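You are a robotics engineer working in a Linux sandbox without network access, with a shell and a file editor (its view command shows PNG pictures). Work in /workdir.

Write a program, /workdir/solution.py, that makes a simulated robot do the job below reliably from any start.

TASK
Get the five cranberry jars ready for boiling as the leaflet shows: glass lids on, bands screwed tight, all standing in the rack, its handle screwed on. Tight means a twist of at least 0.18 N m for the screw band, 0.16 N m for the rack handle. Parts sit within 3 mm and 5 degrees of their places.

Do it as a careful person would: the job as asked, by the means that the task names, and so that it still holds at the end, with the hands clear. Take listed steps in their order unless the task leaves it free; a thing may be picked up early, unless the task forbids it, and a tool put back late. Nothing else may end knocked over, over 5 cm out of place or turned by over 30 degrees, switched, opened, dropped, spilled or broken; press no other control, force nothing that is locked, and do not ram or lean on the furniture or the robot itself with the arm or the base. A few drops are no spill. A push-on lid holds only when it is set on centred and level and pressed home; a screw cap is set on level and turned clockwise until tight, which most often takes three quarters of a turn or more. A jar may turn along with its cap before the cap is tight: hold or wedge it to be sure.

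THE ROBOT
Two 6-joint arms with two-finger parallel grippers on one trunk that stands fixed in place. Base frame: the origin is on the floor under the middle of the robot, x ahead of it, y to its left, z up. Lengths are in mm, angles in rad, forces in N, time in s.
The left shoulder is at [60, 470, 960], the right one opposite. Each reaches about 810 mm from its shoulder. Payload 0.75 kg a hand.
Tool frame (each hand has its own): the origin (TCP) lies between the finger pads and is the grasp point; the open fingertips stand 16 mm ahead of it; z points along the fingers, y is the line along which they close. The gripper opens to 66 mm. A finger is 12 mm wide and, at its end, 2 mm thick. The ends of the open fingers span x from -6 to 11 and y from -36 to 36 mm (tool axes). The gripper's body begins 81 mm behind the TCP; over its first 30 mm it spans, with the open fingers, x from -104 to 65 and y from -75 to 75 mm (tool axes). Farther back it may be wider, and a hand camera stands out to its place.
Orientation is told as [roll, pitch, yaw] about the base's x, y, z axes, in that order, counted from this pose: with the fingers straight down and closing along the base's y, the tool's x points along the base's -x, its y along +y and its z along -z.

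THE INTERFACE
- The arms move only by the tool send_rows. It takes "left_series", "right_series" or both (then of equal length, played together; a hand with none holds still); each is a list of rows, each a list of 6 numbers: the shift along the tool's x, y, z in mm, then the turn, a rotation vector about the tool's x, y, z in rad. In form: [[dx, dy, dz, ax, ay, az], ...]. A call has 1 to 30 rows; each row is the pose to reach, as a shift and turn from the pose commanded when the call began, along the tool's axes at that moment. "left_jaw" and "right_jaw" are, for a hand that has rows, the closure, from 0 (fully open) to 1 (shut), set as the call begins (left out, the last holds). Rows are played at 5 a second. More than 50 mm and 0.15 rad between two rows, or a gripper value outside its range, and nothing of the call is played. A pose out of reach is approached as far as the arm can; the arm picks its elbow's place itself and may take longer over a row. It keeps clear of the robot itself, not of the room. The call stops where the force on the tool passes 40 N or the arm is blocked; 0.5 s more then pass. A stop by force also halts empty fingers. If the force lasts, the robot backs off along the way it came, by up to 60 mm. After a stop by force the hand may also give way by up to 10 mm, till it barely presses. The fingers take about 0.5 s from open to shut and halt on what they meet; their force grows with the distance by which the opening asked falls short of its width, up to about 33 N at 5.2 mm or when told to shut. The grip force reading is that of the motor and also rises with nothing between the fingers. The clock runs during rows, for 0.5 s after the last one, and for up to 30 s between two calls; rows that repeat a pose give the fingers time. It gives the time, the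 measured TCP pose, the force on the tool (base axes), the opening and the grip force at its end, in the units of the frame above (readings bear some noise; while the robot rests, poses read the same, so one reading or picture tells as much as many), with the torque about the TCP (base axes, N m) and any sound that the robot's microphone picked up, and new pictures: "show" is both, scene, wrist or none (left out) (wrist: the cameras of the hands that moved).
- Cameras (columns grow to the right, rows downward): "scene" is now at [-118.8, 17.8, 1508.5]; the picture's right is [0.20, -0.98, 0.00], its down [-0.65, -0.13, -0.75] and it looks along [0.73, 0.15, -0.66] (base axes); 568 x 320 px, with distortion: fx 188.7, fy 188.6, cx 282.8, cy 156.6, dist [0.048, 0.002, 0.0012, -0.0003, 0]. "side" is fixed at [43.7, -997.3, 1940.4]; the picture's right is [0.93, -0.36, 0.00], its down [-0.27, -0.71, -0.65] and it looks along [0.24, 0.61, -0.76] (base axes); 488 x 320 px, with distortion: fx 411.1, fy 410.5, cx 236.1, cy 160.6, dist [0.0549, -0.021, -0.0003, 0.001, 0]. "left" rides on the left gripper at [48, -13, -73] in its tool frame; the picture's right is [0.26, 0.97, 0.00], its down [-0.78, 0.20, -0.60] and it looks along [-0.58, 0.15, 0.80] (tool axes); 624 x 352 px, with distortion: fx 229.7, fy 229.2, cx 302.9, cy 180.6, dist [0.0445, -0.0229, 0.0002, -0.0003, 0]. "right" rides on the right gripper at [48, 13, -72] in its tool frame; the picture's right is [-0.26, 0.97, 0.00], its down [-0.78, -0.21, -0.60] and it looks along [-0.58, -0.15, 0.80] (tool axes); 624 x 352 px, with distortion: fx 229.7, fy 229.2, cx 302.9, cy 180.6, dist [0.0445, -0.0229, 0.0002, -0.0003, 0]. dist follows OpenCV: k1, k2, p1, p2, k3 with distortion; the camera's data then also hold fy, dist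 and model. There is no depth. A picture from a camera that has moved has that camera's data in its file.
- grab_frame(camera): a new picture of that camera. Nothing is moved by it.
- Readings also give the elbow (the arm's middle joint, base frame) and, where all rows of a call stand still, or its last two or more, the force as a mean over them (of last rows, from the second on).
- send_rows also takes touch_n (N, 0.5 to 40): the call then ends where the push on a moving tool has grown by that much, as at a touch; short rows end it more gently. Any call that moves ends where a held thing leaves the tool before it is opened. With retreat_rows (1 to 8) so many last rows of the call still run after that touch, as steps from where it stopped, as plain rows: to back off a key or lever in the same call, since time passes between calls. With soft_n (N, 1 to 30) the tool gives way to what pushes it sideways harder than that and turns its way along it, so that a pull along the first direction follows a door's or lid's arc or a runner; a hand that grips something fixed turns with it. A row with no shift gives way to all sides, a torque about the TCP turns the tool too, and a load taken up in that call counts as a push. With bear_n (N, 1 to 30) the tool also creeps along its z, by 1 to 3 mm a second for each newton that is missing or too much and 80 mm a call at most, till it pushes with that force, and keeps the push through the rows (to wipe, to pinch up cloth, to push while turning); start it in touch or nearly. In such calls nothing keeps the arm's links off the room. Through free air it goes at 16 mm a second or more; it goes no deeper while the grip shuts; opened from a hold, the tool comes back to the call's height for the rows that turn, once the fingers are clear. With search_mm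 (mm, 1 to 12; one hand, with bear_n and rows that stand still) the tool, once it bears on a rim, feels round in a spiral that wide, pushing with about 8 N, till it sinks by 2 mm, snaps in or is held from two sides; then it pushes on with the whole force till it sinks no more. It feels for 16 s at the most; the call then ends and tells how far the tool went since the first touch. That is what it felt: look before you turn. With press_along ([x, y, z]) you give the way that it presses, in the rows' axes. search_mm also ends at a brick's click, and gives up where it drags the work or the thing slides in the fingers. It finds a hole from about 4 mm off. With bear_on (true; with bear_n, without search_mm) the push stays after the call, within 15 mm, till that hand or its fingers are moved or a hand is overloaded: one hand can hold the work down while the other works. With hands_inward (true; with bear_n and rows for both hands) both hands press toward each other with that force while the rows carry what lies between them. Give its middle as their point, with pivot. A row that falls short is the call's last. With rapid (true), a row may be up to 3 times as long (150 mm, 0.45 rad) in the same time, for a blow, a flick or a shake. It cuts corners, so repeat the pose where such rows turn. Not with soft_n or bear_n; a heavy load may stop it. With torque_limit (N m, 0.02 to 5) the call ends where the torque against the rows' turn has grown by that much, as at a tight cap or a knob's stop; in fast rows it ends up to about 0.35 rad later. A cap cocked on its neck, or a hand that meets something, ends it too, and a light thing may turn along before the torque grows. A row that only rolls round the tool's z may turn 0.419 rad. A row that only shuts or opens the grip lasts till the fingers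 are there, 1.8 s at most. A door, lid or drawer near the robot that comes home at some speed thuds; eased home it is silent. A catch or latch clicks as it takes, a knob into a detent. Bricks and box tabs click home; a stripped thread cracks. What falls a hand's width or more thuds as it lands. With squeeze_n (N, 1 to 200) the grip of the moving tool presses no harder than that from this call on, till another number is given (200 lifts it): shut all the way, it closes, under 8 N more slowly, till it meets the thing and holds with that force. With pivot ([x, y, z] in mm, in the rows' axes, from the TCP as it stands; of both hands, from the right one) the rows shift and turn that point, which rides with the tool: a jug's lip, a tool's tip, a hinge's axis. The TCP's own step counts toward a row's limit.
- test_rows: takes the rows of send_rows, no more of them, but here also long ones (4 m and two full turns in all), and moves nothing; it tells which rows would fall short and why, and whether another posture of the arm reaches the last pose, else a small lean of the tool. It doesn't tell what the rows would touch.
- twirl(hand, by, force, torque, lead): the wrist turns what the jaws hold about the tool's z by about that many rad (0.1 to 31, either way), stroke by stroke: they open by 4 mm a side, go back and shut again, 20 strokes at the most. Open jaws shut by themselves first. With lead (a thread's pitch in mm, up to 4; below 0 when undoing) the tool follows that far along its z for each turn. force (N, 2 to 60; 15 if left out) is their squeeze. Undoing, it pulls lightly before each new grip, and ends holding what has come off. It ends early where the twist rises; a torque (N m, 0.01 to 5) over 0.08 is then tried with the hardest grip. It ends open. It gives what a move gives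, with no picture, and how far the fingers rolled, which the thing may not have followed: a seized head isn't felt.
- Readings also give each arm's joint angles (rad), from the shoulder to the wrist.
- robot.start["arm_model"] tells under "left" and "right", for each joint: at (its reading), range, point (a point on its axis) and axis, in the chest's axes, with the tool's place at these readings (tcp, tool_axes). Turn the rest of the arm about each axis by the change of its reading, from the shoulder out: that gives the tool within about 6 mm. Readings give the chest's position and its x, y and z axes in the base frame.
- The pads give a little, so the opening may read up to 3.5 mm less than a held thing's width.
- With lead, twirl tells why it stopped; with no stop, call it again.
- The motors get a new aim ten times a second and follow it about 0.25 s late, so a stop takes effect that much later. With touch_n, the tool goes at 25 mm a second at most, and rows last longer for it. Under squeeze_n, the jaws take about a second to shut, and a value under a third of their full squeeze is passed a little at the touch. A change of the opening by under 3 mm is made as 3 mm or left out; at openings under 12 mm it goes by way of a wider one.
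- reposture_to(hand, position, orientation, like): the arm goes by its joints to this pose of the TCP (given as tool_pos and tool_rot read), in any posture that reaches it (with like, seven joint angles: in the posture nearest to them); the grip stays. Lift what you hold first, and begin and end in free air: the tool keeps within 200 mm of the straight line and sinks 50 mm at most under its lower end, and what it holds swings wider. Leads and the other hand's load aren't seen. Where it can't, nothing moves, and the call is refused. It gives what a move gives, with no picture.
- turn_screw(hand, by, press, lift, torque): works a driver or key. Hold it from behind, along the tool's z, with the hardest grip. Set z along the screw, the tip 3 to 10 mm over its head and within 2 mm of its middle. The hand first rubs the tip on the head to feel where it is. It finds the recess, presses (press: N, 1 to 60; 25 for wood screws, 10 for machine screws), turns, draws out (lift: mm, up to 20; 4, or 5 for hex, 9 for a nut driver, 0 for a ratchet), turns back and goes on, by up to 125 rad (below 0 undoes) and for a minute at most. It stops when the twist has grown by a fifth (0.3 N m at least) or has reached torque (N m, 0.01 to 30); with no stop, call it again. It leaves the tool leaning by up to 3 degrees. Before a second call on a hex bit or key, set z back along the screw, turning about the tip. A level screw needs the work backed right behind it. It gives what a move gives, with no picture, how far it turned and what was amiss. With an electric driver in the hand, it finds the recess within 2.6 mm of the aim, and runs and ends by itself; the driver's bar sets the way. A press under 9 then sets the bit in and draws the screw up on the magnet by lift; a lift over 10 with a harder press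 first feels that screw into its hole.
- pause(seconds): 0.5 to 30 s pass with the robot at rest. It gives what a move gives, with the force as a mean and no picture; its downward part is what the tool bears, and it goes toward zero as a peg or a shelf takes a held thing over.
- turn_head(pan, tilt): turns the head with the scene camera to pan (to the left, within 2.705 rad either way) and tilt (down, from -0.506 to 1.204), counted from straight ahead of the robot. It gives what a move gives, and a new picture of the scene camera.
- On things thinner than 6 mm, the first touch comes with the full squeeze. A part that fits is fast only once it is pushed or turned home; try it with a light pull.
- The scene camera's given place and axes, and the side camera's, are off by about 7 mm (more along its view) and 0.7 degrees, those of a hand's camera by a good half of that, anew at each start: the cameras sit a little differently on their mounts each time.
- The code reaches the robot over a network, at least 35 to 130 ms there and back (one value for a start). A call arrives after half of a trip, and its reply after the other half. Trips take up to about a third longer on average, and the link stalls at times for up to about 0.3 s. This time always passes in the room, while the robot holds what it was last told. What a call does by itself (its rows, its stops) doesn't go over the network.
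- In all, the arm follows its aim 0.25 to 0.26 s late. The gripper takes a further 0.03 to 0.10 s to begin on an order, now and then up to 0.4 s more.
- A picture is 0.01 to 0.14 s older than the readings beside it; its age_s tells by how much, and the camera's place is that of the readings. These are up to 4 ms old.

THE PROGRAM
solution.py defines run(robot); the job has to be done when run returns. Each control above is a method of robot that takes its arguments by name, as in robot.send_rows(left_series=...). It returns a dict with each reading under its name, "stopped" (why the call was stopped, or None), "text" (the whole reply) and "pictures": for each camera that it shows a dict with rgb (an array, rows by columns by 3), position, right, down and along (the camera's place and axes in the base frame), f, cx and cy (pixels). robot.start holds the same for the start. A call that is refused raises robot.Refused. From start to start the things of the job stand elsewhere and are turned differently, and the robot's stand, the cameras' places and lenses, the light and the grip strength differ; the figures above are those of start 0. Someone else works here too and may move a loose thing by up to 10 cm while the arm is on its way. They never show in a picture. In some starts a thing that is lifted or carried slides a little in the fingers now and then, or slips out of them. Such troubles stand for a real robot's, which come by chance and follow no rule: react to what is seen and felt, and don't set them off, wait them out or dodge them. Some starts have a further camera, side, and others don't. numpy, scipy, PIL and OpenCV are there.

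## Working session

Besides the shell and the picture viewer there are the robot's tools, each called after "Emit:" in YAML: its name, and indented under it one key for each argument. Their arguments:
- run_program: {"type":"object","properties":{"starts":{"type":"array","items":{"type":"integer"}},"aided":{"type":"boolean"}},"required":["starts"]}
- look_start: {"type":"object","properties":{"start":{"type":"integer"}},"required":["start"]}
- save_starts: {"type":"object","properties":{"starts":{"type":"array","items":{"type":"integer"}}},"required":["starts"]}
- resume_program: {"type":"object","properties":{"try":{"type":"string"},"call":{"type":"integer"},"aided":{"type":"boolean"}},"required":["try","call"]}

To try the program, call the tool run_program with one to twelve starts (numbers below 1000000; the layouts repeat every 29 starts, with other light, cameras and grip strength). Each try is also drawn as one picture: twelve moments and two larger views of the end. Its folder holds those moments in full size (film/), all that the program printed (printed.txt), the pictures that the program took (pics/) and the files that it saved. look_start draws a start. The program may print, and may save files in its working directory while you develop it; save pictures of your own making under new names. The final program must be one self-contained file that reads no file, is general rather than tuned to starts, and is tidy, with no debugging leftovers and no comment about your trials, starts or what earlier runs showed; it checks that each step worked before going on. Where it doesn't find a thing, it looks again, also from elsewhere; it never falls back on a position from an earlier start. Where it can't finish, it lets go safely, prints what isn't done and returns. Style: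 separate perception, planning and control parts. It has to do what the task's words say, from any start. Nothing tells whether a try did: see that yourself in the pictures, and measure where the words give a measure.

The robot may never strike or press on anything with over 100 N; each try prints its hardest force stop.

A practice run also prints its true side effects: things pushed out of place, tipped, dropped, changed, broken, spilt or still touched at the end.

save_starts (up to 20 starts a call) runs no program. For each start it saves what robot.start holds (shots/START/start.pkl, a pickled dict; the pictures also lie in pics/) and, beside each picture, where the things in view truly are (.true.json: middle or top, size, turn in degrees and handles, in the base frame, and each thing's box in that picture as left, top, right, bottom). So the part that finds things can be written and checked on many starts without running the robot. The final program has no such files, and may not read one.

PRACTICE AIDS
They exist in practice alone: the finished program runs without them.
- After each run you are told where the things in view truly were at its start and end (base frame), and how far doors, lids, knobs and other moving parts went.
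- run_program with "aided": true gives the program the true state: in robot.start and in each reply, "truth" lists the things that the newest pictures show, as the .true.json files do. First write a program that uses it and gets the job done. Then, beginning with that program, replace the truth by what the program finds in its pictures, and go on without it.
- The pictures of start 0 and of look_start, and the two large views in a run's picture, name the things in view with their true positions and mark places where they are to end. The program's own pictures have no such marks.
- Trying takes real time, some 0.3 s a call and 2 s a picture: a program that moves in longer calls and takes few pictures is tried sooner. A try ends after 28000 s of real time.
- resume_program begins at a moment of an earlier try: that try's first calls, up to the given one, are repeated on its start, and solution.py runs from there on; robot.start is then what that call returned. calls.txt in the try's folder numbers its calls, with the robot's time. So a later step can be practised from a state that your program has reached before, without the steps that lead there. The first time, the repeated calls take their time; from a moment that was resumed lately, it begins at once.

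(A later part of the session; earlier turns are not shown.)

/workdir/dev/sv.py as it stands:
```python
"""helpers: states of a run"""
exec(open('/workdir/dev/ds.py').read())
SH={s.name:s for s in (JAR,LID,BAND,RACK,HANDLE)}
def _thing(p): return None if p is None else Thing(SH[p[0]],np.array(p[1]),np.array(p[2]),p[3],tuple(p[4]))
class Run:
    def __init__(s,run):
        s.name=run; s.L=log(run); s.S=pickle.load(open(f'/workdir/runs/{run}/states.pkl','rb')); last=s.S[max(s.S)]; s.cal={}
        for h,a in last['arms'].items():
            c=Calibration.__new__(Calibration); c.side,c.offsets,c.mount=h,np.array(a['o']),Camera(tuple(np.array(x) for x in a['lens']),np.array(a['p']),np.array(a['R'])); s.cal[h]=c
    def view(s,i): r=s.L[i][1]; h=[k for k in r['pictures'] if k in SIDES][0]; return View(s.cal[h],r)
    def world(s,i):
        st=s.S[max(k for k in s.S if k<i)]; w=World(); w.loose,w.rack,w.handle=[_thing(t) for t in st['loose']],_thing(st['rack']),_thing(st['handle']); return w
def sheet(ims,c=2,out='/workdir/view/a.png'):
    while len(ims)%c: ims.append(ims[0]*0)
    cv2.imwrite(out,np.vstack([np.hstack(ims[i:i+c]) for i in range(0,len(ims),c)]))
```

```bash
cd /workdir && cat src/h_job.py
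```

```text
# ======================================================================================
# Control: the job
# ======================================================================================

# How far a part sinks once it is in line with its seat, and the step of the search for that line.
Fit = namedtuple("Fit", "depth spacing")
FITS = {JAR: Fit(17.0, 2.5), LID: Fit(4.8, 2.0), BAND: Fit(10.0, 1.8), HANDLE: Fit(8.5, 2.0)}
STUD_TOP = 22.0
STEEPEST_HOLD = 0.25  # a part that had to be taken with more lean is set down and taken anew


class Job:
    """The leaflet's steps. Each is checked, and begun anew if it did not work."""

    def __init__(self, robot):
        state = dict(robot.start)
        self.arms = {side: Arm(robot, state, side) for side in SIDES}
        self.world = World()
        self.handle_tight = False

    def work(self):
        self.attempt(self.survey)
        self.attempt(self.draw_rack)
        while min(self.world.rack.stages) < BANDED:
            self.attempt(self.bring_part, min(self.world.rack.stages) + 1)
        for well in sorted(range(5), key=lambda well: -self.world.rack.part(well).foot[1]):
            if self.world.rack.stages[well] < TIGHT:
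                self.attempt(self.tighten_band, well)
        self.attempt(self.fit_handle)

    def attempt(self, step, *arguments):
        reason = None
        for _ in range(7):
            try:
                if reason is not None:
                    self.free_hands()
                return step(*arguments)
            except Setback as setback:
                reason = setback
                print("Once more, as", reason)
        raise Impasse(reason)

    def unfinished(self):
        stages = self.world.rack.stages if self.world.rack else (EMPTY,) * 5
        tasks = {FILLED: "jars to stand in the rack", COVERED: "lids to put on", BANDED: "bands to put on",
                 TIGHT: "bands to screw tight"}
        counts = {task: sum(reached < stage for reached in stages) for stage, task in tasks.items()}
        counts["handle to screw on"] = int(not self.handle_tight)
        return [f"{count} {task}" for task, count in counts.items() if count]

    # Moving about

    def way(self, arm, position, axes):
        points = hand_points(OPEN if arm.held is None else arm.width)
        if arm.held is not None:
            points = np.vstack([points, held_points(arm.held)])
        step = 34.0 if arm.held is None else 28.0
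        return plan_way(arm.side, arm.joints, position, axes, points, self.world.obstacles(), step)

    def park(self, arm):
        position, axes = parking(arm.side)
        if np.linalg.norm(arm.pose[0] - position) > 40:
            arm.follow(self.way(arm, position, axes))

    def take_arm(self, side):
        """That arm, once the other one is out of its way."""
        self.park(self.arms["left" if side == "right" else "right"])
        return self.arms[side]

    def look(self, arm, position, axes):
        return arm.view_after(self.way(arm, position, axes), opening=OPEN if arm.held is None else None)

    def views_around(self, first_side):
        """Pictures of the whole table, one after the other."""
        for side in sorted(SIDES, key=lambda side: side != first_side):
            arm = self.take_arm(side)
            near = [view_of(side, np.array([250.0, y * OUTWARD[side], 0.0]), 230.0) for y in (330, 100)]
            for pose in lookouts(side) + near:
                yield self.look(arm, *pose)

    # Taking and letting go

    def take(self, arm, position, axes, grip, opening=OPEN):
        """Lower the open fingers round a thing and close them."""
        tips, start = position + axes @ FINGERTIP, arm.pose
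        arm.move(position + 5 * UP, axes, step=10.0, opening=opening)
        left = arm.point(FINGERTIP)[2] - tips[2]
        for _ in range(2):
            if 1.5 < left < 11 or (left < 11 and gap(arm.point(FINGERTIP), tips) > 2.5):
                left = arm.lower(FINGERTIP, tips)
        if left < 3.5:
            arm.grip(0.0)
            if abs(arm.width - grip.width) < 3.5:
                return
            arm.grip(opening)
        arm.move(*start)
        raise Setback("the fingers did not get round the thing")

    def pick_up(self, arm, thing, position, axes, grip, opening=OPEN):
        self.take(arm, position, axes, grip, opening)
        held = thing.in_frame(*arm.pose)
        held.foot[1], held.axis = 0.0, unit(held.axis * [1, 0, 1])
        arm.held, arm.held_width = held, arm.width

    def let_go(self, arm, opening=OPEN):
        """Open the fingers, draw them back and look at what they held."""
        position, axes = arm.pose
        arm.grip(opening)
        return arm.view_after(joint_line(arm.side, arm.joints, position - STAND_OFF * axes[:, 2], axes, 12.0))

    def set_aside(self, arm):
        """Stand what the hand holds on a free spot of the table. Gives it as it then stands."""
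        held, obstacles = arm.held, self.world.obstacles()
        spot = free_spot(arm.side, obstacles)
        axes = plan_setting(arm.side, held, spot, obstacles)[1] if held.axis[2] < -0.5 else fingers_down(azimuth(arm.side, spot))
        points = held_points(held)
        lowest = points[(points @ axes.T)[:, 2].argmin()]
        position = spot - axes @ held.at(held.shape.height / 2) * FLAT - (axes @ lowest)[2] * UP
        arm.follow(self.way(arm, position + 30 * UP, axes))
        arm.move(position + 8 * UP, axes, step=7.0)
        arm.lower(lowest, position + axes @ lowest - 2.5 * UP)
        thing = held.from_frame(*arm.pose)
        self.let_go(arm)
        if thing.shape is HANDLE:
            self.world.handle = thing
        else:
            self.world.loose.append(thing)
        return thing

    def free_hands(self):
        """After a setback: set down what is held, and look at the table under the hands."""
        for arm in self.arms.values():
            if arm.held is not None:
                self.set_aside(arm)
            elif arm.width < OPEN - 10 and self.world.rack is not None:
                self.world.notice(self.look(arm, *view_of(arm.side, arm.pose[0])))

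    # The rack

    def survey(self):
        views = []
        for side in reversed(SIDES):
            arm, replies = self.take_arm(side), []
            for pose in lookouts(side):
                self.look(arm, *pose)
                replies.append(dict(arm.state))
            calibrate_mount(arm.calibration, [View(arm.calibration, reply) for reply in replies])
            views += [View(arm.calibration, reply) for reply in replies]
        self.world = World()
        self.world.survey(views)
        if self.world.rack is None:
            raise Setback("the rack was not seen")

    def look_for_rack(self, arm):
        """Look for the rack from above, and if need be from around. Gives the view that shows it."""
        for offset in (0 * X, 80 * X, 80 * Y, -80 * Y):
            view = self.look(arm, *view_of(arm.side, self.world.rack.foot + offset, 230.0))
            if self.world.follow_rack(view):
                return view
        raise Setback("the rack is not where it was")

    def draw_rack(self):
        """Draw the rack by the collar of its stud out from between the trays, and turn one well away from the robot."""
        world = self.world
        arm = self.take_arm(nearer_side(world.rack.foot))
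        for _ in range(3):
            expected = world.rack.foot
            position, axes = plan_rack_grasp(arm.side, expected)
            if not world.follow_rack(self.look(arm, position - 70 * axes[:, 2], axes)):
                self.look_for_rack(arm)
            elif gap(world.rack.foot, expected) < 10:
                break
        else:
            raise Setback("the rack does not keep its place")
        self.take(arm, *plan_rack_grasp(arm.side, world.rack.foot), GRIPS[RACK], opening=46.0)
        twist = -wrap(world.rack.yaw, 0.4 * np.pi)
        axes = fingers_down(azimuth(arm.side, world.rack.foot) + twist)
        for centre in (np.array([RACK_PLACE[0], world.rack.foot[1], TABLE]), RACK_PLACE):
            arm.move(centre + GRIPS[RACK].height * UP - axes @ FINGERTIP, axes, step=14.0, swing=0.04)
        world.rack = replace(world.rack, foot=arm.point(FINGERTIP) * FLAT + TABLE * UP, yaw=world.rack.yaw + twist)
        arm.relax()
        arm.grip(46.0)
        self.look_for_rack(arm)
        if gap(world.rack.foot, RACK_PLACE) > 15:
            raise Setback("the rack did not follow the hand")

    # Jars, lids and bands

    def next_part(self, shape):
        """The loose part of that shape that is nearest to the rack."""
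        def known():
            return [thing for thing in self.world.loose if thing.shape is shape]

        views = (view for side in SIDES for view in self.views_around(side))
        while not known():
            view = next(views, None)
            if view is None:
                raise Impasse(f"no loose {shape.name} was found")
            self.world.notice(view)
        return min(known(), key=lambda thing: gap(thing.foot, self.world.rack.foot))

    def bring_part(self, stage):
        world = self.world
        thing = self.next_part(STAGES[stage][0])
        arm = self.take_arm(nearer_side(thing.foot))
        well = choose_well(world.rack, stage, thing, arm.side)
        self.fetch(arm, thing, world.rack.part(well, stage).foot)
        if abs(arm.held.axis[0]) > STEEPEST_HOLD:
            self.fetch(arm, self.set_aside(arm), world.rack.part(well, stage).foot)
        seat = self.insert(arm, lambda: self.aim_at_well(arm, well, stage))
        self.check_part(arm, self.let_go(arm), well, stage, seat)

    def check_part(self, arm, view, well, stage, seat):
        """Count a part as in place if this view or a second one shows it so. If it sits askew, it counts as loose."""
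        world = self.world
        world.advance(well, stage)
        if sits_right(world.measure_part(view, well, stage, spread([2.5, 2.5, 2.5], 0.04)), seat):
            return
        part = world.measure_part(self.look_for_rack(arm), well, stage, spread([4.0, 4.0, 3.0], 0.05))
        if not sits_right(part, world.rack.part(well).foot):
            world.advance(well, stage - 1)
            if part is not None and stage != TIGHT:
                world.loose.append(part)
            raise Setback(f"the {STAGES[stage][0].name} does not sit right")

    def fetch(self, arm, thing, seat):
        """Look at a loose part from close by, and take it if it is still there."""
        world, grasp = self.world, None
        for _ in range(4):
            before, grasp = grasp, plan_grasp(arm.side, thing, seat, world.obstacles(but=thing))
            if grasp is None:
                raise Impasse(f"a {thing.shape.name} is out of reach")
            position, axes = grasp
            if before is not None and gap(position, before[0]) < 10 and np.abs(axes - before[1]).max() < 0.25:
                break
            view = self.look(arm, position - STAND_OFF * axes[:, 2], axes)
            seen = world.measure(view, thing)
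            if seen is None:
                world.loose.remove(thing)
                world.notice(view)
                world.notice(self.look(arm, *view_of(arm.side, thing.foot)))
                raise Setback(f"the {thing.shape.name} is not where it was")
            thing.foot = seen.foot
            world.notice(view)
        self.pick_up(arm, thing, *grasp, GRIPS[thing.shape])
        world.loose.remove(thing)

    def aim_at_well(self, arm, well, stage):
        """Look at the held part and at what it is to sit on. Gives its seat."""
        world = self.world
        viewpoint = np.array([0.0, 0.0, 45.0] if stage == FILLED else [6.0, -58.0 * OUTWARD[arm.side], 50.0])
        for _ in range(4):
            expected = world.rack.part(well, stage).foot
            setting = plan_setting(arm.side, arm.held, expected, world.obstacles(but=well))
            if setting is None:
                raise Setback("the well is out of reach with this grasp")
            position, axes = setting
            view = self.look(arm, position - axes @ viewpoint, axes)
            arm.held = measure_held([view], arm.held)
            seat = world.measure_seat(view, well, stage, [arm.held.from_frame(*view.tool)])
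            if seat is None:
                self.look_for_rack(arm)
            elif gap(seat, expected) < 10:
                return seat
        raise Setback("the seat is not seen")

    def insert(self, arm, aim):
        """Lower the held part onto the seat that `aim` finds, trying round it until the part sinks in."""
        depth, spacing = FITS[arm.held.shape]
        for count, offset in enumerate(probing_pattern(spacing)):
            if count % 3 == 0:
                seat = aim()
                foot, axes = arm.held.foot, upright(arm.held, arm.pose[1])
                above = [seat + (depth + height) * UP - axes @ foot for height in (16, 7)]
                path = joint_line(arm.side, arm.joints, above[0], axes, 14.0)
                arm.follow(path + joint_line(arm.side, path[-1], above[1], axes, 5.0))
            arm.lower(foot, seat + offset + (depth - 7.5) * UP)
            if arm.point(foot)[2] - seat[2] < depth - min(depth / 2, 3.0):
                for _ in range(2):
                    if arm.point(foot)[2] - seat[2] > 1.5:
                        arm.lower(foot, seat + offset - 2.5 * UP)
                if arm.point(foot)[2] - seat[2] < 3.5:
                    return seat
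            arm.hoist(foot, seat[2] + depth + 8)
        raise Setback(f"the {arm.held.shape.name} does not sink in")

    # Screwing

    def screw_tight(self, arm, centre, force, most, turned=0.0):
        """Turn what the fingers hold, stroke by stroke, until it is tight; let go of it."""
        width = arm.width
        while True:
            if arm.roll_left() < 1.0:
                arm.grip(min(OPEN, width + 24))
                arm.wind_back()
                arm.trim(ON_AXIS, centre)
                arm.grip(0.0)
            angle, tight = arm.stroke(force)
            turned += angle
            if tight or turned > most:
                view = self.let_go(arm)
                if not tight:
                    raise Setback("the thread does not come tight")
                return view

    def tighten_band(self, well):
        world = self.world
        arm = self.take_arm(nearer_side(world.rack.part(well).foot))
        for _ in range(4):
            expected = world.rack.part(well).foot
            axes = wound_back(arm.side, expected)
            view = self.look(arm, expected + (GRIPS[BAND].height + STAND_OFF) * UP - axes @ FINGERTIP, axes)
            band = world.measure_part(view, well, BANDED, spread([2.5, 2.5, 1.5], 0.02))
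            if band is not None and gap(band.foot, expected) < 10:
                break
            self.look_for_rack(arm)
        else:
            raise Setback("the band is not seen on its jar")
        centre = band.foot * FLAT + (world.rack.part(well).foot[2] + GRIPS[BAND].height + 1) * UP
        self.take(arm, centre - axes @ ON_AXIS, axes, GRIPS[BAND])
        view = self.screw_tight(arm, centre, 26.0, 16.0)
        self.check_part(arm, view, well, TIGHT, band.foot * FLAT + world.rack.part(well, TIGHT).foot[2] * UP)

    # The handle

    def locate_handle(self):
        world = self.world
        if world.handle is not None:
            middle = world.handle.at(ROD_GRIP.height)
            arm = self.take_arm(nearer_side(middle))
            height = world.handle.at(KNOB)[2] - TABLE + 130
            world.seek_handle([self.look(arm, *view_of(arm.side, middle, height, yaw)) for yaw in (-0.7, 0.7)])
        views, seen = self.views_around("left"), []
        while world.handle is None:
            seen = seen[-2:] + [next(views, None)]
            if seen[-1] is None:
                raise Setback("the handle was not found")
            world.seek_handle(seen)
        return world.handle

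    def fetch_handle(self):
        """Take the handle by its knob: directly if it stands, else by way of the other hand. Gives the arm."""
        handle = self.locate_handle()
        standing = handle.axis[2] > 0.7
        arm = self.take_arm(nearer_side(handle.foot) if standing else "left")
        plan = plan_standing_grasp if standing else plan_rod_grasp
        position, axes = plan(arm.side, handle)
        view = self.look(arm, position - STAND_OFF * axes[:, 2], axes)
        handle = track([view], handle, spread([3.0, 3.0, 1.2], 0.012, 0.0 if standing else 0.04))
        if handle is None or handle.match < 0.28:
            raise Setback("the handle is not where it was")
        self.pick_up(arm, handle, *plan(arm.side, handle), *((GRIPS[HANDLE], OPEN) if standing else (ROD_GRIP, 32.0)))
        self.world.handle = None
        arm.shift((30.0 if standing else 90.0) * UP, step=10.0)
        return arm if standing else self.hand_over(arm, self.arms["right"])

    def hand_over(self, giver, taker):
        giver.follow(self.way(giver, *plan_handover(giver.held)))
        handle = giver.held.from_frame(*giver.pose)
        position, axes = plan_knob_grasp(handle)
        taker.follow(self.way(taker, position - 120 * axes[:, 2], axes), opening=OPEN)
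        view = taker.view_after(joint_line(taker.side, taker.joints, position - 45 * axes[:, 2], axes, 16.0))
        seen = track([view], handle, spread([3.0, 3.0, 3.0], 0.02, 0.02))
        handle = seen if seen is not None and seen.match > 0.25 else handle
        position, axes = plan_knob_grasp(handle)
        taker.move(position, axes, step=8.0)
        taker.grip(0.0)
        if abs(taker.width - GRIPS[HANDLE].width) > 3.5:
            taker.grip(OPEN)
            taker.shift(-100 * axes[:, 2])
            self.park(taker)
            raise Setback("the knob was missed")
        held = handle.in_frame(*taker.pose)
        held.foot[1], held.axis = 0.0, unit(held.axis * [1, 0, 1])
        giver.grip(40.0)
        taker.held, taker.held_width = held, taker.width
        giver.shift(-70 * giver.pose[1][:, 2], step=15.0)
        self.park(giver)
        return taker

    def aim_at_stud(self, arm):
        """Look at the held handle over the bare table and over the rack. Gives the seat of its socket."""
        world, views = self.world, []
        for offset in (150 * OUTWARD[arm.side] * Y - 20 * X, 0 * X):
            spot = world.rack.foot * FLAT + offset + (TABLE + 100) * UP
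            axes = upright(arm.held, wound_back(arm.side, spot))
            views.append(self.look(arm, spot - axes @ arm.held.foot, axes))
        arm.held = measure_held(views, arm.held)
        if not world.follow_rack(views[-1], [arm.held.from_frame(*views[-1].tool)]):
            raise Setback("the rack is not where it was")
        return world.rack.at(STUD_TOP - FITS[HANDLE].depth)

    def fit_handle(self):
        arm = self.fetch_handle()
        for _ in range(3):
            seat = self.insert(arm, lambda: self.aim_at_stud(arm))
            turned, tight = arm.stroke(8.0)
            height = arm.pose[0][2]
            arm.press(-10.0)
            caught = arm.pose[0][2] - height < 3.5
            arm.relax()
            if caught:
                self.screw_tight(arm, seat, 8.0, 32.0, turned)
                self.handle_tight = True
                return
        raise Setback("the handle's thread does not catch")

    def leave(self):
        """Set down what is still held, and take the hands clear."""
        for arm in sorted(self.arms.values(), key=lambda arm: abs(arm.pose[0][1])):
            try:
                if arm.held is not None:
                    self.set_aside(arm)
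                arm.grip(OPEN)
                self.park(arm)
            except (Setback, arm.robot.Refused) as reason:
                print(f"The {arm.side} hand could not be taken clear: {reason}")


def run(robot):
    job = Job(robot)
    try:
        job.work()
    except (Impasse, robot.Refused) as reason:
        print("Stopping, as", reason)
    job.leave()
    left = job.unfinished()
    print("Not done: " + ", ".join(left) if left else "Done: five closed jars stand in the rack, and its handle is on.")
```

```bash
cd /workdir && cat dev/debug.py && cat dev/fake.py && cat dev/resume.py dev/build.sh dev/strokes.py dev/ed.py dev/tr.sh
```

```text
# ---------------------------------------------------------------- practice logging only
import pickle as _pk, sys as _sys, time as _tm, traceback as _tb
np.set_printoptions(suppress=True, precision=1, linewidth=250)
_LOG, _F, _T0 = [], [None], _tm.time()
def _note(*a): print(*a, file=_F[0], flush=True)
def _fmt(t):
    if not isinstance(t, Thing): return str(t)
    return '%s %s ax(%.3f %.3f) m%.2f' % (t.shape.name, t.foot.round(1), t.axis[0], t.axis[1], t.match) + (' yaw%.1f' % np.degrees(t.yaw) if t.shape is RACK else '')
def _stack():
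    f, n = _sys._getframe(2), []
    while f is not None and f.f_code.co_name != 'run':
        if f.f_code.co_name not in ('send', 'follow', 'attempt', 'work', '<lambda>', 'nudge', 'view_after', 'wrapped', '<listcomp>', 'logged'): n.append(f.f_code.co_name)
        f = f.f_back
    return '.'.join(n[::-1])
class _Spy:
    def __init__(s, r): s.r, s.start, s.Refused = r, r.start, r.Refused; _LOG.append(('start', {}, r.start))
    def send_rows(s, **kw):
        tag = _stack()
        try: rep = s.r.send_rows(**kw)
        except s.Refused as e: _note('REFUSED', tag, e); raise
        _LOG.append((tag, kw, rep)); return rep
def _wrap(owner, name, show):
    fn = getattr(owner, name) if owner is not None else globals()[name]
    def wrapped(*a, **k):
        r = fn(*a, **k); show(r, *a, **k); return r
    setattr(owner, name, wrapped) if owner is not None else globals().__setitem__(name, wrapped)
_send = Arm.send
def logged(s, commands, opening=None, **o):
    n = len(_LOG)
    try: return _send(s, commands, opening, **o)
    finally:
        if len(_LOG) > n:
            p, R = s.pose; st = s.state; h = s.side
            _note('%d %s t%.0f(%.0f) %s n%d' % (len(_LOG) - 1, h[0], st['clock'], _tm.time() - _T0, _LOG[-1][0], len(commands)), 'tip', p + R @ FINGERTIP, 'z(%.3f %.3f) q6 %.2f' % (R[0, 2], R[1, 2], s.readings[5]),
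                  'F', np.array(st[h + '_wrist_force']).round(), 'Tz', st[h + '_wrist_torque'][2], 'w', s.width, 'PIC' if o.get('show') else '', 'STOP ' + st['stopped'] if st['stopped'] else '')
Arm.send = logged
def _truth(t, view=None):
    tr = _LOG[-1][2].get('truth')
    if not tr or t is None or t.shape is HANDLE: return ''
    c = [x for x in tr if x['name'].endswith(t.shape.name)]
    if not c: return ''
    x = min(c, key=lambda x: gap(x['centre'], t.foot)); return '| true %s tilt %s' % (x['centre'], x['tilt'])
_wrap(World, 'survey', lambda r, w, v: _note('  SURVEY', [(s, (c.offsets * 1000).round()) for s, c in {x.calibration.side: x.calibration for x in v}.items()], *['\n    ' + _fmt(t) for t in w.loose + [w.rack, w.handle]]))
_wrap(World, 'measure', lambda r, w, v, t: _note('    measure', _fmt(r), _truth(r)))
_wrap(World, 'follow_rack', lambda r, w, *a: _note('    rack', r, _fmt(w.rack), _truth(w.rack)))
_wrap(World, 'measure_part', lambda r, w, v, well, stage, *a: _note('    part', well, _fmt(r), 'rel', None if r is None else r.foot - w.rack.part(well, stage).foot, _truth(r)))
_wrap(World, 'seek_handle', lambda r, *a: _note('    handle', _fmt(r)))
_wrap(None, 'measure_held', lambda r, v, h: _note('    held', _fmt(h), '->', _fmt(r), _truth(r.from_frame(*v[-1].tool)), 'est', r.from_frame(*v[-1].tool).at(r.shape.height / 2)))
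_wrap(None, 'calibrate_mount', lambda r, c, v: _note('    mount', c.side, c.mount.position, round(r, 2)))
_wrap(Arm, 'lower', lambda r, s, l, t, *a, **k: _note('    lower off', s.point(l) - t))
_wrap(Arm, 'stroke', lambda r, *a: _note('    stroke', r))
_STATES, _attempt = {}, Job.attempt
def _plain(t): return None if t is None else (t.shape.name, t.foot.tolist(), t.axis.tolist(), float(t.yaw), t.stages)
def attempt(job, step, *a):
    w = job.world; _note('STEP', len(_LOG) - 1, step.__name__, *a)
    _STATES[len(_LOG) - 1] = dict(loose=[_plain(t) for t in w.loose], rack=_plain(w.rack), handle=_plain(w.handle), arms={h: dict(lens=[x.tolist() for x in m.calibration.mount.lens],
        p=m.calibration.mount.position.tolist(), R=m.calibration.mount.axes.tolist(), o=m.calibration.offsets.tolist(), lag=m.lag.tolist()) for h, m in job.arms.items()})
    return _attempt(job, step, *a)
Job.attempt = attempt
_run, _print = run, print
def print(*a, **k):
    _print(*a, **k)
    if 'file' not in k: _print('!!', *a, file=_F[0], flush=True)
def run(robot):
    _F[0] = open(type(robot).__dict__.get('trace', 'trace.txt'), 'w')
    try: _run(_Spy(robot))
    except Exception: _note(_tb.format_exc()); raise
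    finally:
        if 'trace' not in type(robot).__dict__: _pk.dump(_LOG, open('log.pkl', 'wb')); _pk.dump(_STATES, open('states.pkl', 'wb'))
"""kinematic smoke test: ideal robot, perception stubbed by truth of shots/N"""
import sys; exec(open('/workdir/dev/load.py').read()); exec(open('/workdir/dev/debug.py').read())
class Fake:
    class Refused(Exception): pass
    trace='/tmp/fake_trace.txt'
    def __init__(s,n,handle):
        s.start=pickle.load(open(f'/workdir/shots/{n}/start.pkl','rb')); T={}
        for f in glob.glob(f'/workdir/shots/{n}/**/*.true.json',recursive=True):
            j=json.load(open(f)); j=j if isinstance(j,list) else [v for v in j.values() if isinstance(v,list)][0]
            for t in truths({'truth':[x for x in j if x['name'].split()[-1] in('jar','lid','band','rack')]}): T[(t.shape.name,)+tuple(t.foot[:2].round())]=t
        s.things=list(T.values()); s.handle=handle; s.q={h:read_joints(s.start,h) for h in SIDES}; s.c={h:s.q[h]-sag(s.q[h]) for h in SIDES}; s.w={h:66. for h in SIDES}; s.t=0; s.roll=0; s.worst=[]; s.bend=(9,0); s.pics=0
    def send_rows(s,**k):
        h='left' if 'left_series' in k else 'right'; rows=np.array(k[h+'_series']); assert 1<=len(rows)<=30,len(rows); p0,R0=forward(h,s.c[h]); prev=np.zeros(6); stop=None
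        f=sys._getframe(); L={}
        while f: L.setdefault(f.f_code.co_name,f.f_locals); f=f.f_back
        if h+'_jaw' in k:
            j=k[h+'_jaw']; assert 0<=j<=1
            s.w[h]=66*(1-j) if j<1 else L['take']['grip'].width if 'take' in L else 32.2 if 'hand_over' in L else L['screw_tight']['width']
        for r in rows:
            d=turn_of(turn(prev[3:]).T@turn(r[3:])); pure=np.abs(d[:2]).max()<1e-4 and np.abs(r[:3]-prev[:3]).max()<1e-2
            if np.linalg.norm(r[:3]-prev[:3])>50 or np.linalg.norm(r[3:]-prev[3:])>(.419 if pure else .15): raise s.Refused('row limit %s %s'%(r-prev,d))
            prev=r; c=inverse(h,p0+R0@r[:3],R0@turn(r[3:])); c[5]=s.c[h][5]+wrap(c[5]-s.c[h][5]); dq=abs(c[5]-s.c[h][5]); s.c[h]=c; s.t+=.2; s.bend=min(s.bend,(round(c[4],2),len(_LOG)))
            assert np.linalg.norm(forward(h,c)[0]-p0-R0@r[:3])<.5,'reach'; assert abs(c[5])<3.04 and c[4]<2.19 and -1.8<c[1]<1.2 and c[2]<3.1,c
            x=c+sag(s.q[h]); b=friction(s.q[h]); q=np.clip(s.q[h],x-b,x+b)
            if 'stroke' in L or 'press' in L or 'relax' in L: q[:5]=s.q[h][:5]
            s.q[h]=q
            if 'torque_limit' in k:
                s.roll+=dq
                if s.roll>(8 if s.w[h]>40 else 19): stop='the torque grew'; s.c[h]=s.q[h].copy(); break
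        if 'let_go' in L: s.roll=0
        s.t+=.7; o={'clock':s.t,'stopped':stop,'pictures':s.start['pictures']}; s.pics+='show' in k
        for h in SIDES:
            p,R=forward(h,s.q[h]); o.update({h+'_tool_pos':p,h+'_tool_rot':Rotation.from_matrix(R@fingers_down(0)).as_euler('xyz'),h+'_joint angles':np.insert(s.q[h],2,0),h+'_grip_width':s.w[h],h+'_wrist_force':[0,0,0],h+'_wrist_torque':[0,0,0]})
        return o
def track(views,t,*a,**k): return replace(t,match=.9)
def looks_right(v,t): return t is not None
unmistakable=looks_right
def detect(*a): return []
def calibrate_mount(*a): return 1
def find_handle(*a): return F.handle
def sv(w,views): w.loose=[t for t in F.things if t.shape is not RACK]; w.rack=[t for t in F.things if t.shape is RACK][0]; w.handle=F.handle
World.survey=sv
_e=easiest
def easiest(side,poses,opening,ob):
    r=_e(side,poses,opening,ob)
    if r is not None: F.worst.append((round(clearance(r[0]+hand_points(opening)@r[1].T,ob)),round(float(np.arccos(min(1,-r[1][2,2]))),2)))
    return r
for n in map(int,sys.argv[1:]):
    a=n*1.3; ax=unit(heading(a)+.07*UP); H=Thing(HANDLE,np.array([625,480,751.])) if n%5==2 else Thing(HANDLE,np.array([640,520,764.])-62*ax,ax)
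    F=Fake(n,H); print(n,''.join(sorted(t.shape.name[0] for t in F.things)),end=' ',file=sys.stdout); t=time.time()
    try: run(F)
    except Exception as e: _tb.print_exc(limit=-4)
    _print('   sim %.0f s, calls %d, pics %d, cpu %.1f'%(F.t,len(_LOG),F.pics,time.time()-t),'bend',F.bend,'min clr',min(F.worst or [0]),'max lean',max([w[1] for w in F.worst] or [0])); _LOG.clear()
"""dev/resume.py RUN idx : builds a practice solution.py that goes on from that STEP of the run (resume_program call=idx)"""
import sys,pickle,os
S=pickle.load(open(f'/workdir/runs/{sys.argv[1]}/states.pkl','rb'))[int(sys.argv[2])]
open('/tmp/res.py','w').write('_S = '+repr(S)+'''
def _thing(p): return None if p is None else Thing({s.name: s for s in (JAR, LID, BAND, RACK, HANDLE)}[p[0]], np.array(p[1]), np.array(p[2]), p[3], tuple(p[4]))
def _ci(c, side, start):
    a = _S['arms'][side]; c.side, c.offsets, c.mount = side, np.array(a['o']), Camera(tuple(np.array(x) for x in a['lens']), np.array(a['p']), np.array(a['R']))
Calibration.__init__ = _ci
def survey(job):
    w = job.world; w.loose, w.rack, w.handle = [_thing(t) for t in _S['loose']], _thing(_S['rack']), _thing(_S['handle'])
    for h, m in job.arms.items(): m.lag = np.array(_S['arms'][h]['lag'])
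def draw_rack(job): pass
Job.survey, Job.draw_rack = survey, draw_rack
''')
os.system('/workdir/dev/build.sh d /tmp/res.py')
#!/bin/sh
# dev/build.sh        -> final solution.py ;  dev/build.sh d [extra.py] -> with practice logging
cd /workdir
if [ "$1" = d ]; then cat src/*.py dev/debug.py $2 > solution.py; else cat src/*.py > solution.py; fi
python3 -c "import ast;ast.parse(open('solution.py').read())" && wc -l solution.py
exec(open('/workdir/dev/sv.py').read())
for run in sys.argv[1:]:
    R=Run(run); line=''
    for i,(t,r) in enumerate(R.L):
        if not t.startswith('tighten_band'): continue
        kw=pickle.load(open(f'/workdir/runs/{run}/log.pkl','rb')) if 'KW' not in globals() or KW[0]!=run else KW[1]; KW=(run,kw)
        h='left' if 'left_series' in kw[i][1] else 'right'; q=read_joints(r,h); p,A=forward(h,q+R.cal[h].offsets); z=(p+A@FINGERTIP)[2]; n=t.split('.')[-1]
        if t.endswith('take.grip'): print(line); line='%d %s gf%.0f z%.1f w%.1f'%(i,h[0],r[h+'_grasp_force'],z,r[h+'_grip_width']); q6=q[5]
        elif n=='press': line+=' |P z%.1f F%.0f w%.1f'%(z,r[h+'_wrist_force'][2],r[h+'_grip_width'])
        elif t.endswith('stroke.roll'): line+=' R%.1f z%.1f F%.0f T%.2f w%.1f%s'%(abs(q[5]-q6),z,r[h+'_wrist_force'][2],r[h+'_wrist_torque'][2],r[h+'_grip_width'],'!' if r['stopped'] else '')
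        elif t.endswith('screw_tight.grip') and r[h+'_grip_width']<60: line+='\n      regrip z%.1f w%.1f'%(z,r[h+'_grip_width'])
        q6=q[5]
    print(line)
def sub(f,a,b):
    f='/workdir/'+f; s=open(f).read(); assert s.count(a)==1,(f,a,s.count(a)); open(f,'w').write(s.replace(a,b))
def between(f,a,b,new):
    f='/workdir/'+f; s=open(f).read(); assert s.count(a)==1,(f,a,s.count(a)); i=s.index(a); j=s.index(b,i) if b else len(s); open(f,'w').write(s[:i]+new+s[j:])
#!/bin/bash
# dev/tr.sh RUN from to : compact trace
awk -v a=$2 -v b=$3 '{ if ($1 ~ /^[0-9]+$/) n=$1; if (n>=a && n<=b) print }' /workdir/runs/$1/trace.txt | sed -E 's/ t[0-9]+\([0-9]+\) / /; s/bring_part\.//; s/ +/ /g; s/\[ /[/g; s/ \]/]/g; s/\. / /g; s/\.\]/]/g; s/0\.([0-9]{2,3})/.\1/g; s/ q6 [-0-9.]+//; s/ n[0-9]+ tip//' | cut -c1-190
```

View /workdir/start0/pics/000_scene.png

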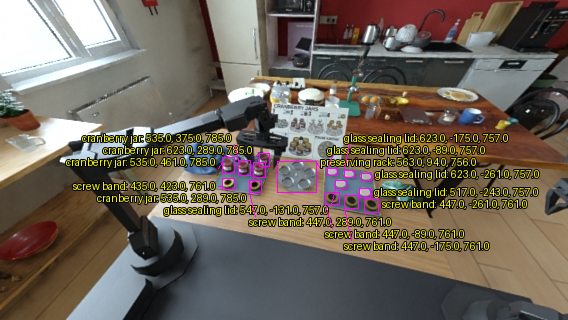

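```bash
cd /workdir && ls runs && timeout 200 python3 dev/strokes.py 019_start2 | cut -c1-330; dev/tr.sh 019_start2 259 300
```

```text
003_start7
004_start7
005_start1
005_start2
005_start22
005_start3
006_start1
006_start2
006_start22
007_start1
008_start1
009_start1
010_start1
011_start1
012_start1
012_start2
012_start22
012_start3
013_start1
013_start2
013_start22
013_start3
014_start40
014_start41
014_start42
014_start43
014_start44
014_start45
014_start46
014_start47
014_start48
014_start49
014_start50
014_start51
015_start52
015_start53
015_start54
015_start55
015_start56
015_start57
015_start58
015_start60
016_start1
016_start2
016_start22
016_start3
017_start1
017_start2
017_start22
017_start3
018_start1
019_start1
019_start12
019_start2
019_start22

264 l gf25 z817.4 w54.6 |P z812.7 F22 w53.4 R2.7 z810.8 F18 T0.08 w53.4 R2.7 z807.4 F17 T0.09 w53.4
      regrip z808.0 w54.2 |P z804.5 F17 w53.9 R2.6 z800.2 F1 T-0.12 w53.8! |P z800.2 F16 w53.6 R0.4 z798.5 F0 T-0.20 w53.6!
286 l gf25 z819.4 w54.7 |P z813.8 F22 w53.6 R2.7 z812.2 F18 T0.08 w53.6 R2.7 z809.8 F17 T0.11 w53.6
      regrip z810.3 w54.2 |P z806.7 F17 w53.9 R2.6 z802.5 F0 T-0.08 w53.8! |P z802.3 F13 w53.8 R0.1 z802.3 F-0 T-0.02 w53.8!
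308 l gf25 z817.7 w53.6 |P z817.1 F28 w53.8 R2.7 z813.7 F22 T0.08 w53.6 R2.7 z811.6 F23 T0.11 w53.6
      regrip z812.4 w54.2 |P z808.6 F17 w53.8 R2.7 z806.5 F-0 T-0.02 w53.8! |P z806.3 F15 w53.8 R0.1 z806.2 F-0 T-0.06 w53.8!
331 r gf26 z818.8 w55.4 |P z809.2 F17 w56.0 R2.7 z804.0 F13 T0.23 w53.6 R2.5 z801.6 F8 T0.22 w52.6
      regrip z801.6 w53.4 |P z798.0 F17 w53.0 R0.6 z796.3 F2 T-0.12 w52.6! |P z796.3 F17 w52.6 R0.1 z796.3 F1 T-0.15 w52.6!
354 r gf25 z819.2 w53.6 |P z819.0 F26 w53.6 R2.7 z816.8 F23 T0.07 w53.6 R2.5 z814.2 F22 T0.02 w53.6
      regrip z814.5 w54.6 |P z809.9 F15 w54.7 R2.7 z806.6 F11 T0.13 w53.8 R0.7 z806.0 F1 T-0.09 w53.8! |P z805.7 F16 w53.8 R0.0 z805.8 F2 T-0.16 w53.8!
259 l let_go [322.3 75.4 864.4] z(-.001 .004) F [0 1 -4] Tz -.08 w 65.9 PIC 
 part 1 band [321.6 75 811.2] ax(.001 -.010) m.67 rel [1.2 -2.5 -1.1] | true [318.0, 76.0, 821.0] tilt 0
STEP 259 tighten_band 1
260 l tighten_band.look [318.8 74 866.2] z(-.002 -.004) F [4 -6 -0] Tz -.05 w 65.9 
261 l tighten_band.look [320.7 78.9 866.8] z(.003 .006) F [1 -2 -1] Tz -.07 w 65.9 PIC 
 part 1 band [321.6 75.1 811.6] ax(.002 -.008) m.72 rel [1.2 -2.4 -0.8] | true [318.0, 76.0, 821.0] tilt 0
262 l tighten_band.take.move [323.3 72.2 825.1] z(-.001 -.001) F [2 -1 2] Tz -.01 w 65.9 
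263 l tighten_band.take.lower [322.1 72.5 817.5] z(-.006 .001) F [0 1 1] Tz .03 w 65.9 
 lower off [-0.3 0.1 -1.9]
264 l tighten_band.take.grip [322.2 72.9 817.4] z(-.007 .001) F [2 -1 4] Tz -.04 w 54.6 
265 l tighten_band.screw_tight.stroke.press [322.1 74.2 812.7] z(-.011 .011) F [3 -3 22] Tz 0.0 w 53.4 
266 l tighten_band.screw_tight.stroke.roll [318.4 79 810.8] z(-.008 .004) F [3 -4 18] Tz .08 w 53.4 
267 l tighten_band.screw_tight.stroke.roll [320 76 807.4] z(-.020 .021) F [1 -4 17] Tz .09 w 53.4 
268 l tighten_band.screw_tight.stroke.relax [320 76.4 807.4] z(-.020 .023) F [-3 3 0] Tz -.05 w 53.4 
 stroke (np.float64(5.429751535298656), False)
269 l tighten_band.screw_tight.grip [319.7 76.2 807.6] z(-.022 .021) F [0 -0 -0] Tz .01 w 65.9 
270 l tighten_band.screw_tight.wind_back.roll [313.8 80.1 808] z(-.020 .019) F [-0 0 0] Tz -.02 w 65.9 
271 l tighten_band.screw_tight.wind_back.roll [317.7 73.1 807.7] z(-.018 .017) F [-0 -0 -0] Tz -.07 w 65.9 
272 l tighten_band.screw_tight.trim [321.4 72.2 807.9] z(-.001 .014) F [-1 1 -1] Tz 0.0 w 65.9 
273 l tighten_band.screw_tight.grip [321.9 71 808] z(.004 .010) F [0 -1 0] Tz .05 w 54.2 
274 l tighten_band.screw_tight.stroke.press [321.2 71.2 804.5] z(.002 .010) F [4 -5 17] Tz -.02 w 53.9 
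275 l tighten_band.screw_tight.stroke.roll [314.9 79.8 800.2] z(-.011 .016) F [1 1 1] Tz -.12 w 53.8 STOP stopped in row 11 (left hand): the torque grew by the amount asked; the commanded po
276 l tighten_band.screw_tight.stroke.relax [314.8 79.8 800.3] z(-.012 .016) F [0 0 1] Tz -.07 w 53.6 
277 l tighten_band.screw_tight.stroke.press [315.3 79.7 800.2] z(-.009 .014) F [2 -2 16] Tz -.01 w 53.6 
278 l tighten_band.screw_tight.stroke.roll [316.7 81 798.5] z(-.010 .014) F [-0 -1 0] Tz -0.2 w 53.6 STOP stopped in row 11 (left hand): the torque grew by the amount asked; the commanded po
279 l tighten_band.screw_tight.stroke.relax [317 81 798.5] z(-.009 .014) F [0 -2 -0] Tz -.06 w 53.6 
 stroke (np.float64(3.003483761305402), True)
280 l tighten_band.screw_tight.let_go.grip [316.6 81.1 798.9] z(-.012 .014) F [-1 0 -2] Tz 0.0 w 65.6 
281 l tighten_band.screw_tight.let_go [318.5 78.3 853.5] z(.001 -.003) F [-0 0 -3] Tz -.06 w 65.6 PIC 
 part 1 band [318.7 76.3 806.6] ax(.011 -.013) m.66 rel [-1.7 -1.2 -0.8] | true [315.0, 78.0, 816.0] tilt 0
STEP 281 tighten_band 2
282 l tighten_band.look [265.5 55.8 865.5] z(.001 -.007) F [3 -3 -1] Tz -.03 w 65.6 
283 l tighten_band.look [242.5 47.8 866.1] z(-.001 .002) F [2 -5 -1] Tz -.04 w 65.6 PIC 
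 part 2 band [240.9 45.8 811.6] ax(.003 -.003) m.79 rel [-0.8 -1.9 -0.7] | true [238.0, 47.0, 821.0] tilt 0
284 l tighten_band.take.move [243 42.9 824.8] z(.003 -.006) F [1 -0 2] Tz -.08 w 65.6 
285 l tighten_band.take.lower [241.4 42.8 820.3] z(-.000 -.004) F [1 -1 2] Tz -.08 w 65.6 
 lower off [0 -0.2 1]
286 l tighten_band.take.grip [241.7 43 819.4] z(-.001 -.003) F [0 1 2] Tz -.01 w 54.7 
287 l tighten_band.screw_tight.stroke.press [241.5 44.5 813.8] z(-.005 .006) F [5 -7 22] Tz -.04 w 53.6 
288 l tighten_band.screw_tight.stroke.roll [239 50.3 812.2] z(-.004 .004) F [4 -8 18] Tz .08 w 53.6 
289 l tighten_band.screw_tight.stroke.roll [241.9 46.7 809.8] z(-.009 .013) F [2 -3 17] Tz .11 w 53.6 
290 l tighten_band.screw_tight.stroke.relax [241.6 46.6 809.7] z(-.008 .014) F [-0 2 -1] Tz -.04 w 53.6 
 stroke (np.float64(5.42865554478229), False)
291 l tighten_band.screw_tight.grip [241.6 46.8 809.9] z(-.007 .016) F [-1 1 -2] Tz -.02 w 65.6 
292 l tighten_band.screw_tight.wind_back.roll [236.4 51.8 810.5] z(-.008 .013) F [-0 -1 -2] Tz -.08 w 65.6 
293 l tighten_band.screw_tight.wind_back.roll [238.5 44.3 810.5] z(-.009 .013) F [-0 0 0] Tz -.07 w 65.6 
294 l tighten_band.screw_tight.trim [240.4 43.4 810.2] z(.002 .009) F [-1 -0 -1] Tz .06 w 65.6 
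295 l tighten_band.screw_tight.grip [240.3 43.3 810.3] z(-.000 .009) F [0 -1 -0] Tz .04 w 54.2 
296 l tighten_band.screw_tight.stroke.press [240.4 43.7 806.7] z(.004 .008) F [2 -4 17] Tz -.02 w 53.9 
297 l tighten_band.screw_tight.stroke.roll [237.8 52.5 802.5] z(-.001 .020) F [-1 2 0] Tz -.08 w 53.8 STOP stopped in row 11 (left hand): the torque grew by the amount asked; the commanded p
298 l tighten_band.screw_tight.stroke.relax [237.7 51.8 802.5] z(.000 .015) F [1 -3 -0] Tz -.06 w 53.8 
299 l tighten_band.screw_tight.stroke.press [238 51.5 802.3] z(.001 .008) F [2 -4 13] Tz 0.0 w 53.8 
300 l tighten_band.screw_tight.stroke.roll [237.7 52.4 802.3] z(-.002 .014) F [-1 2 -0] Tz -.02 w 53.8 STOP stopped in row 3 (left hand): the torque grew by the amount asked; the commanded p
```

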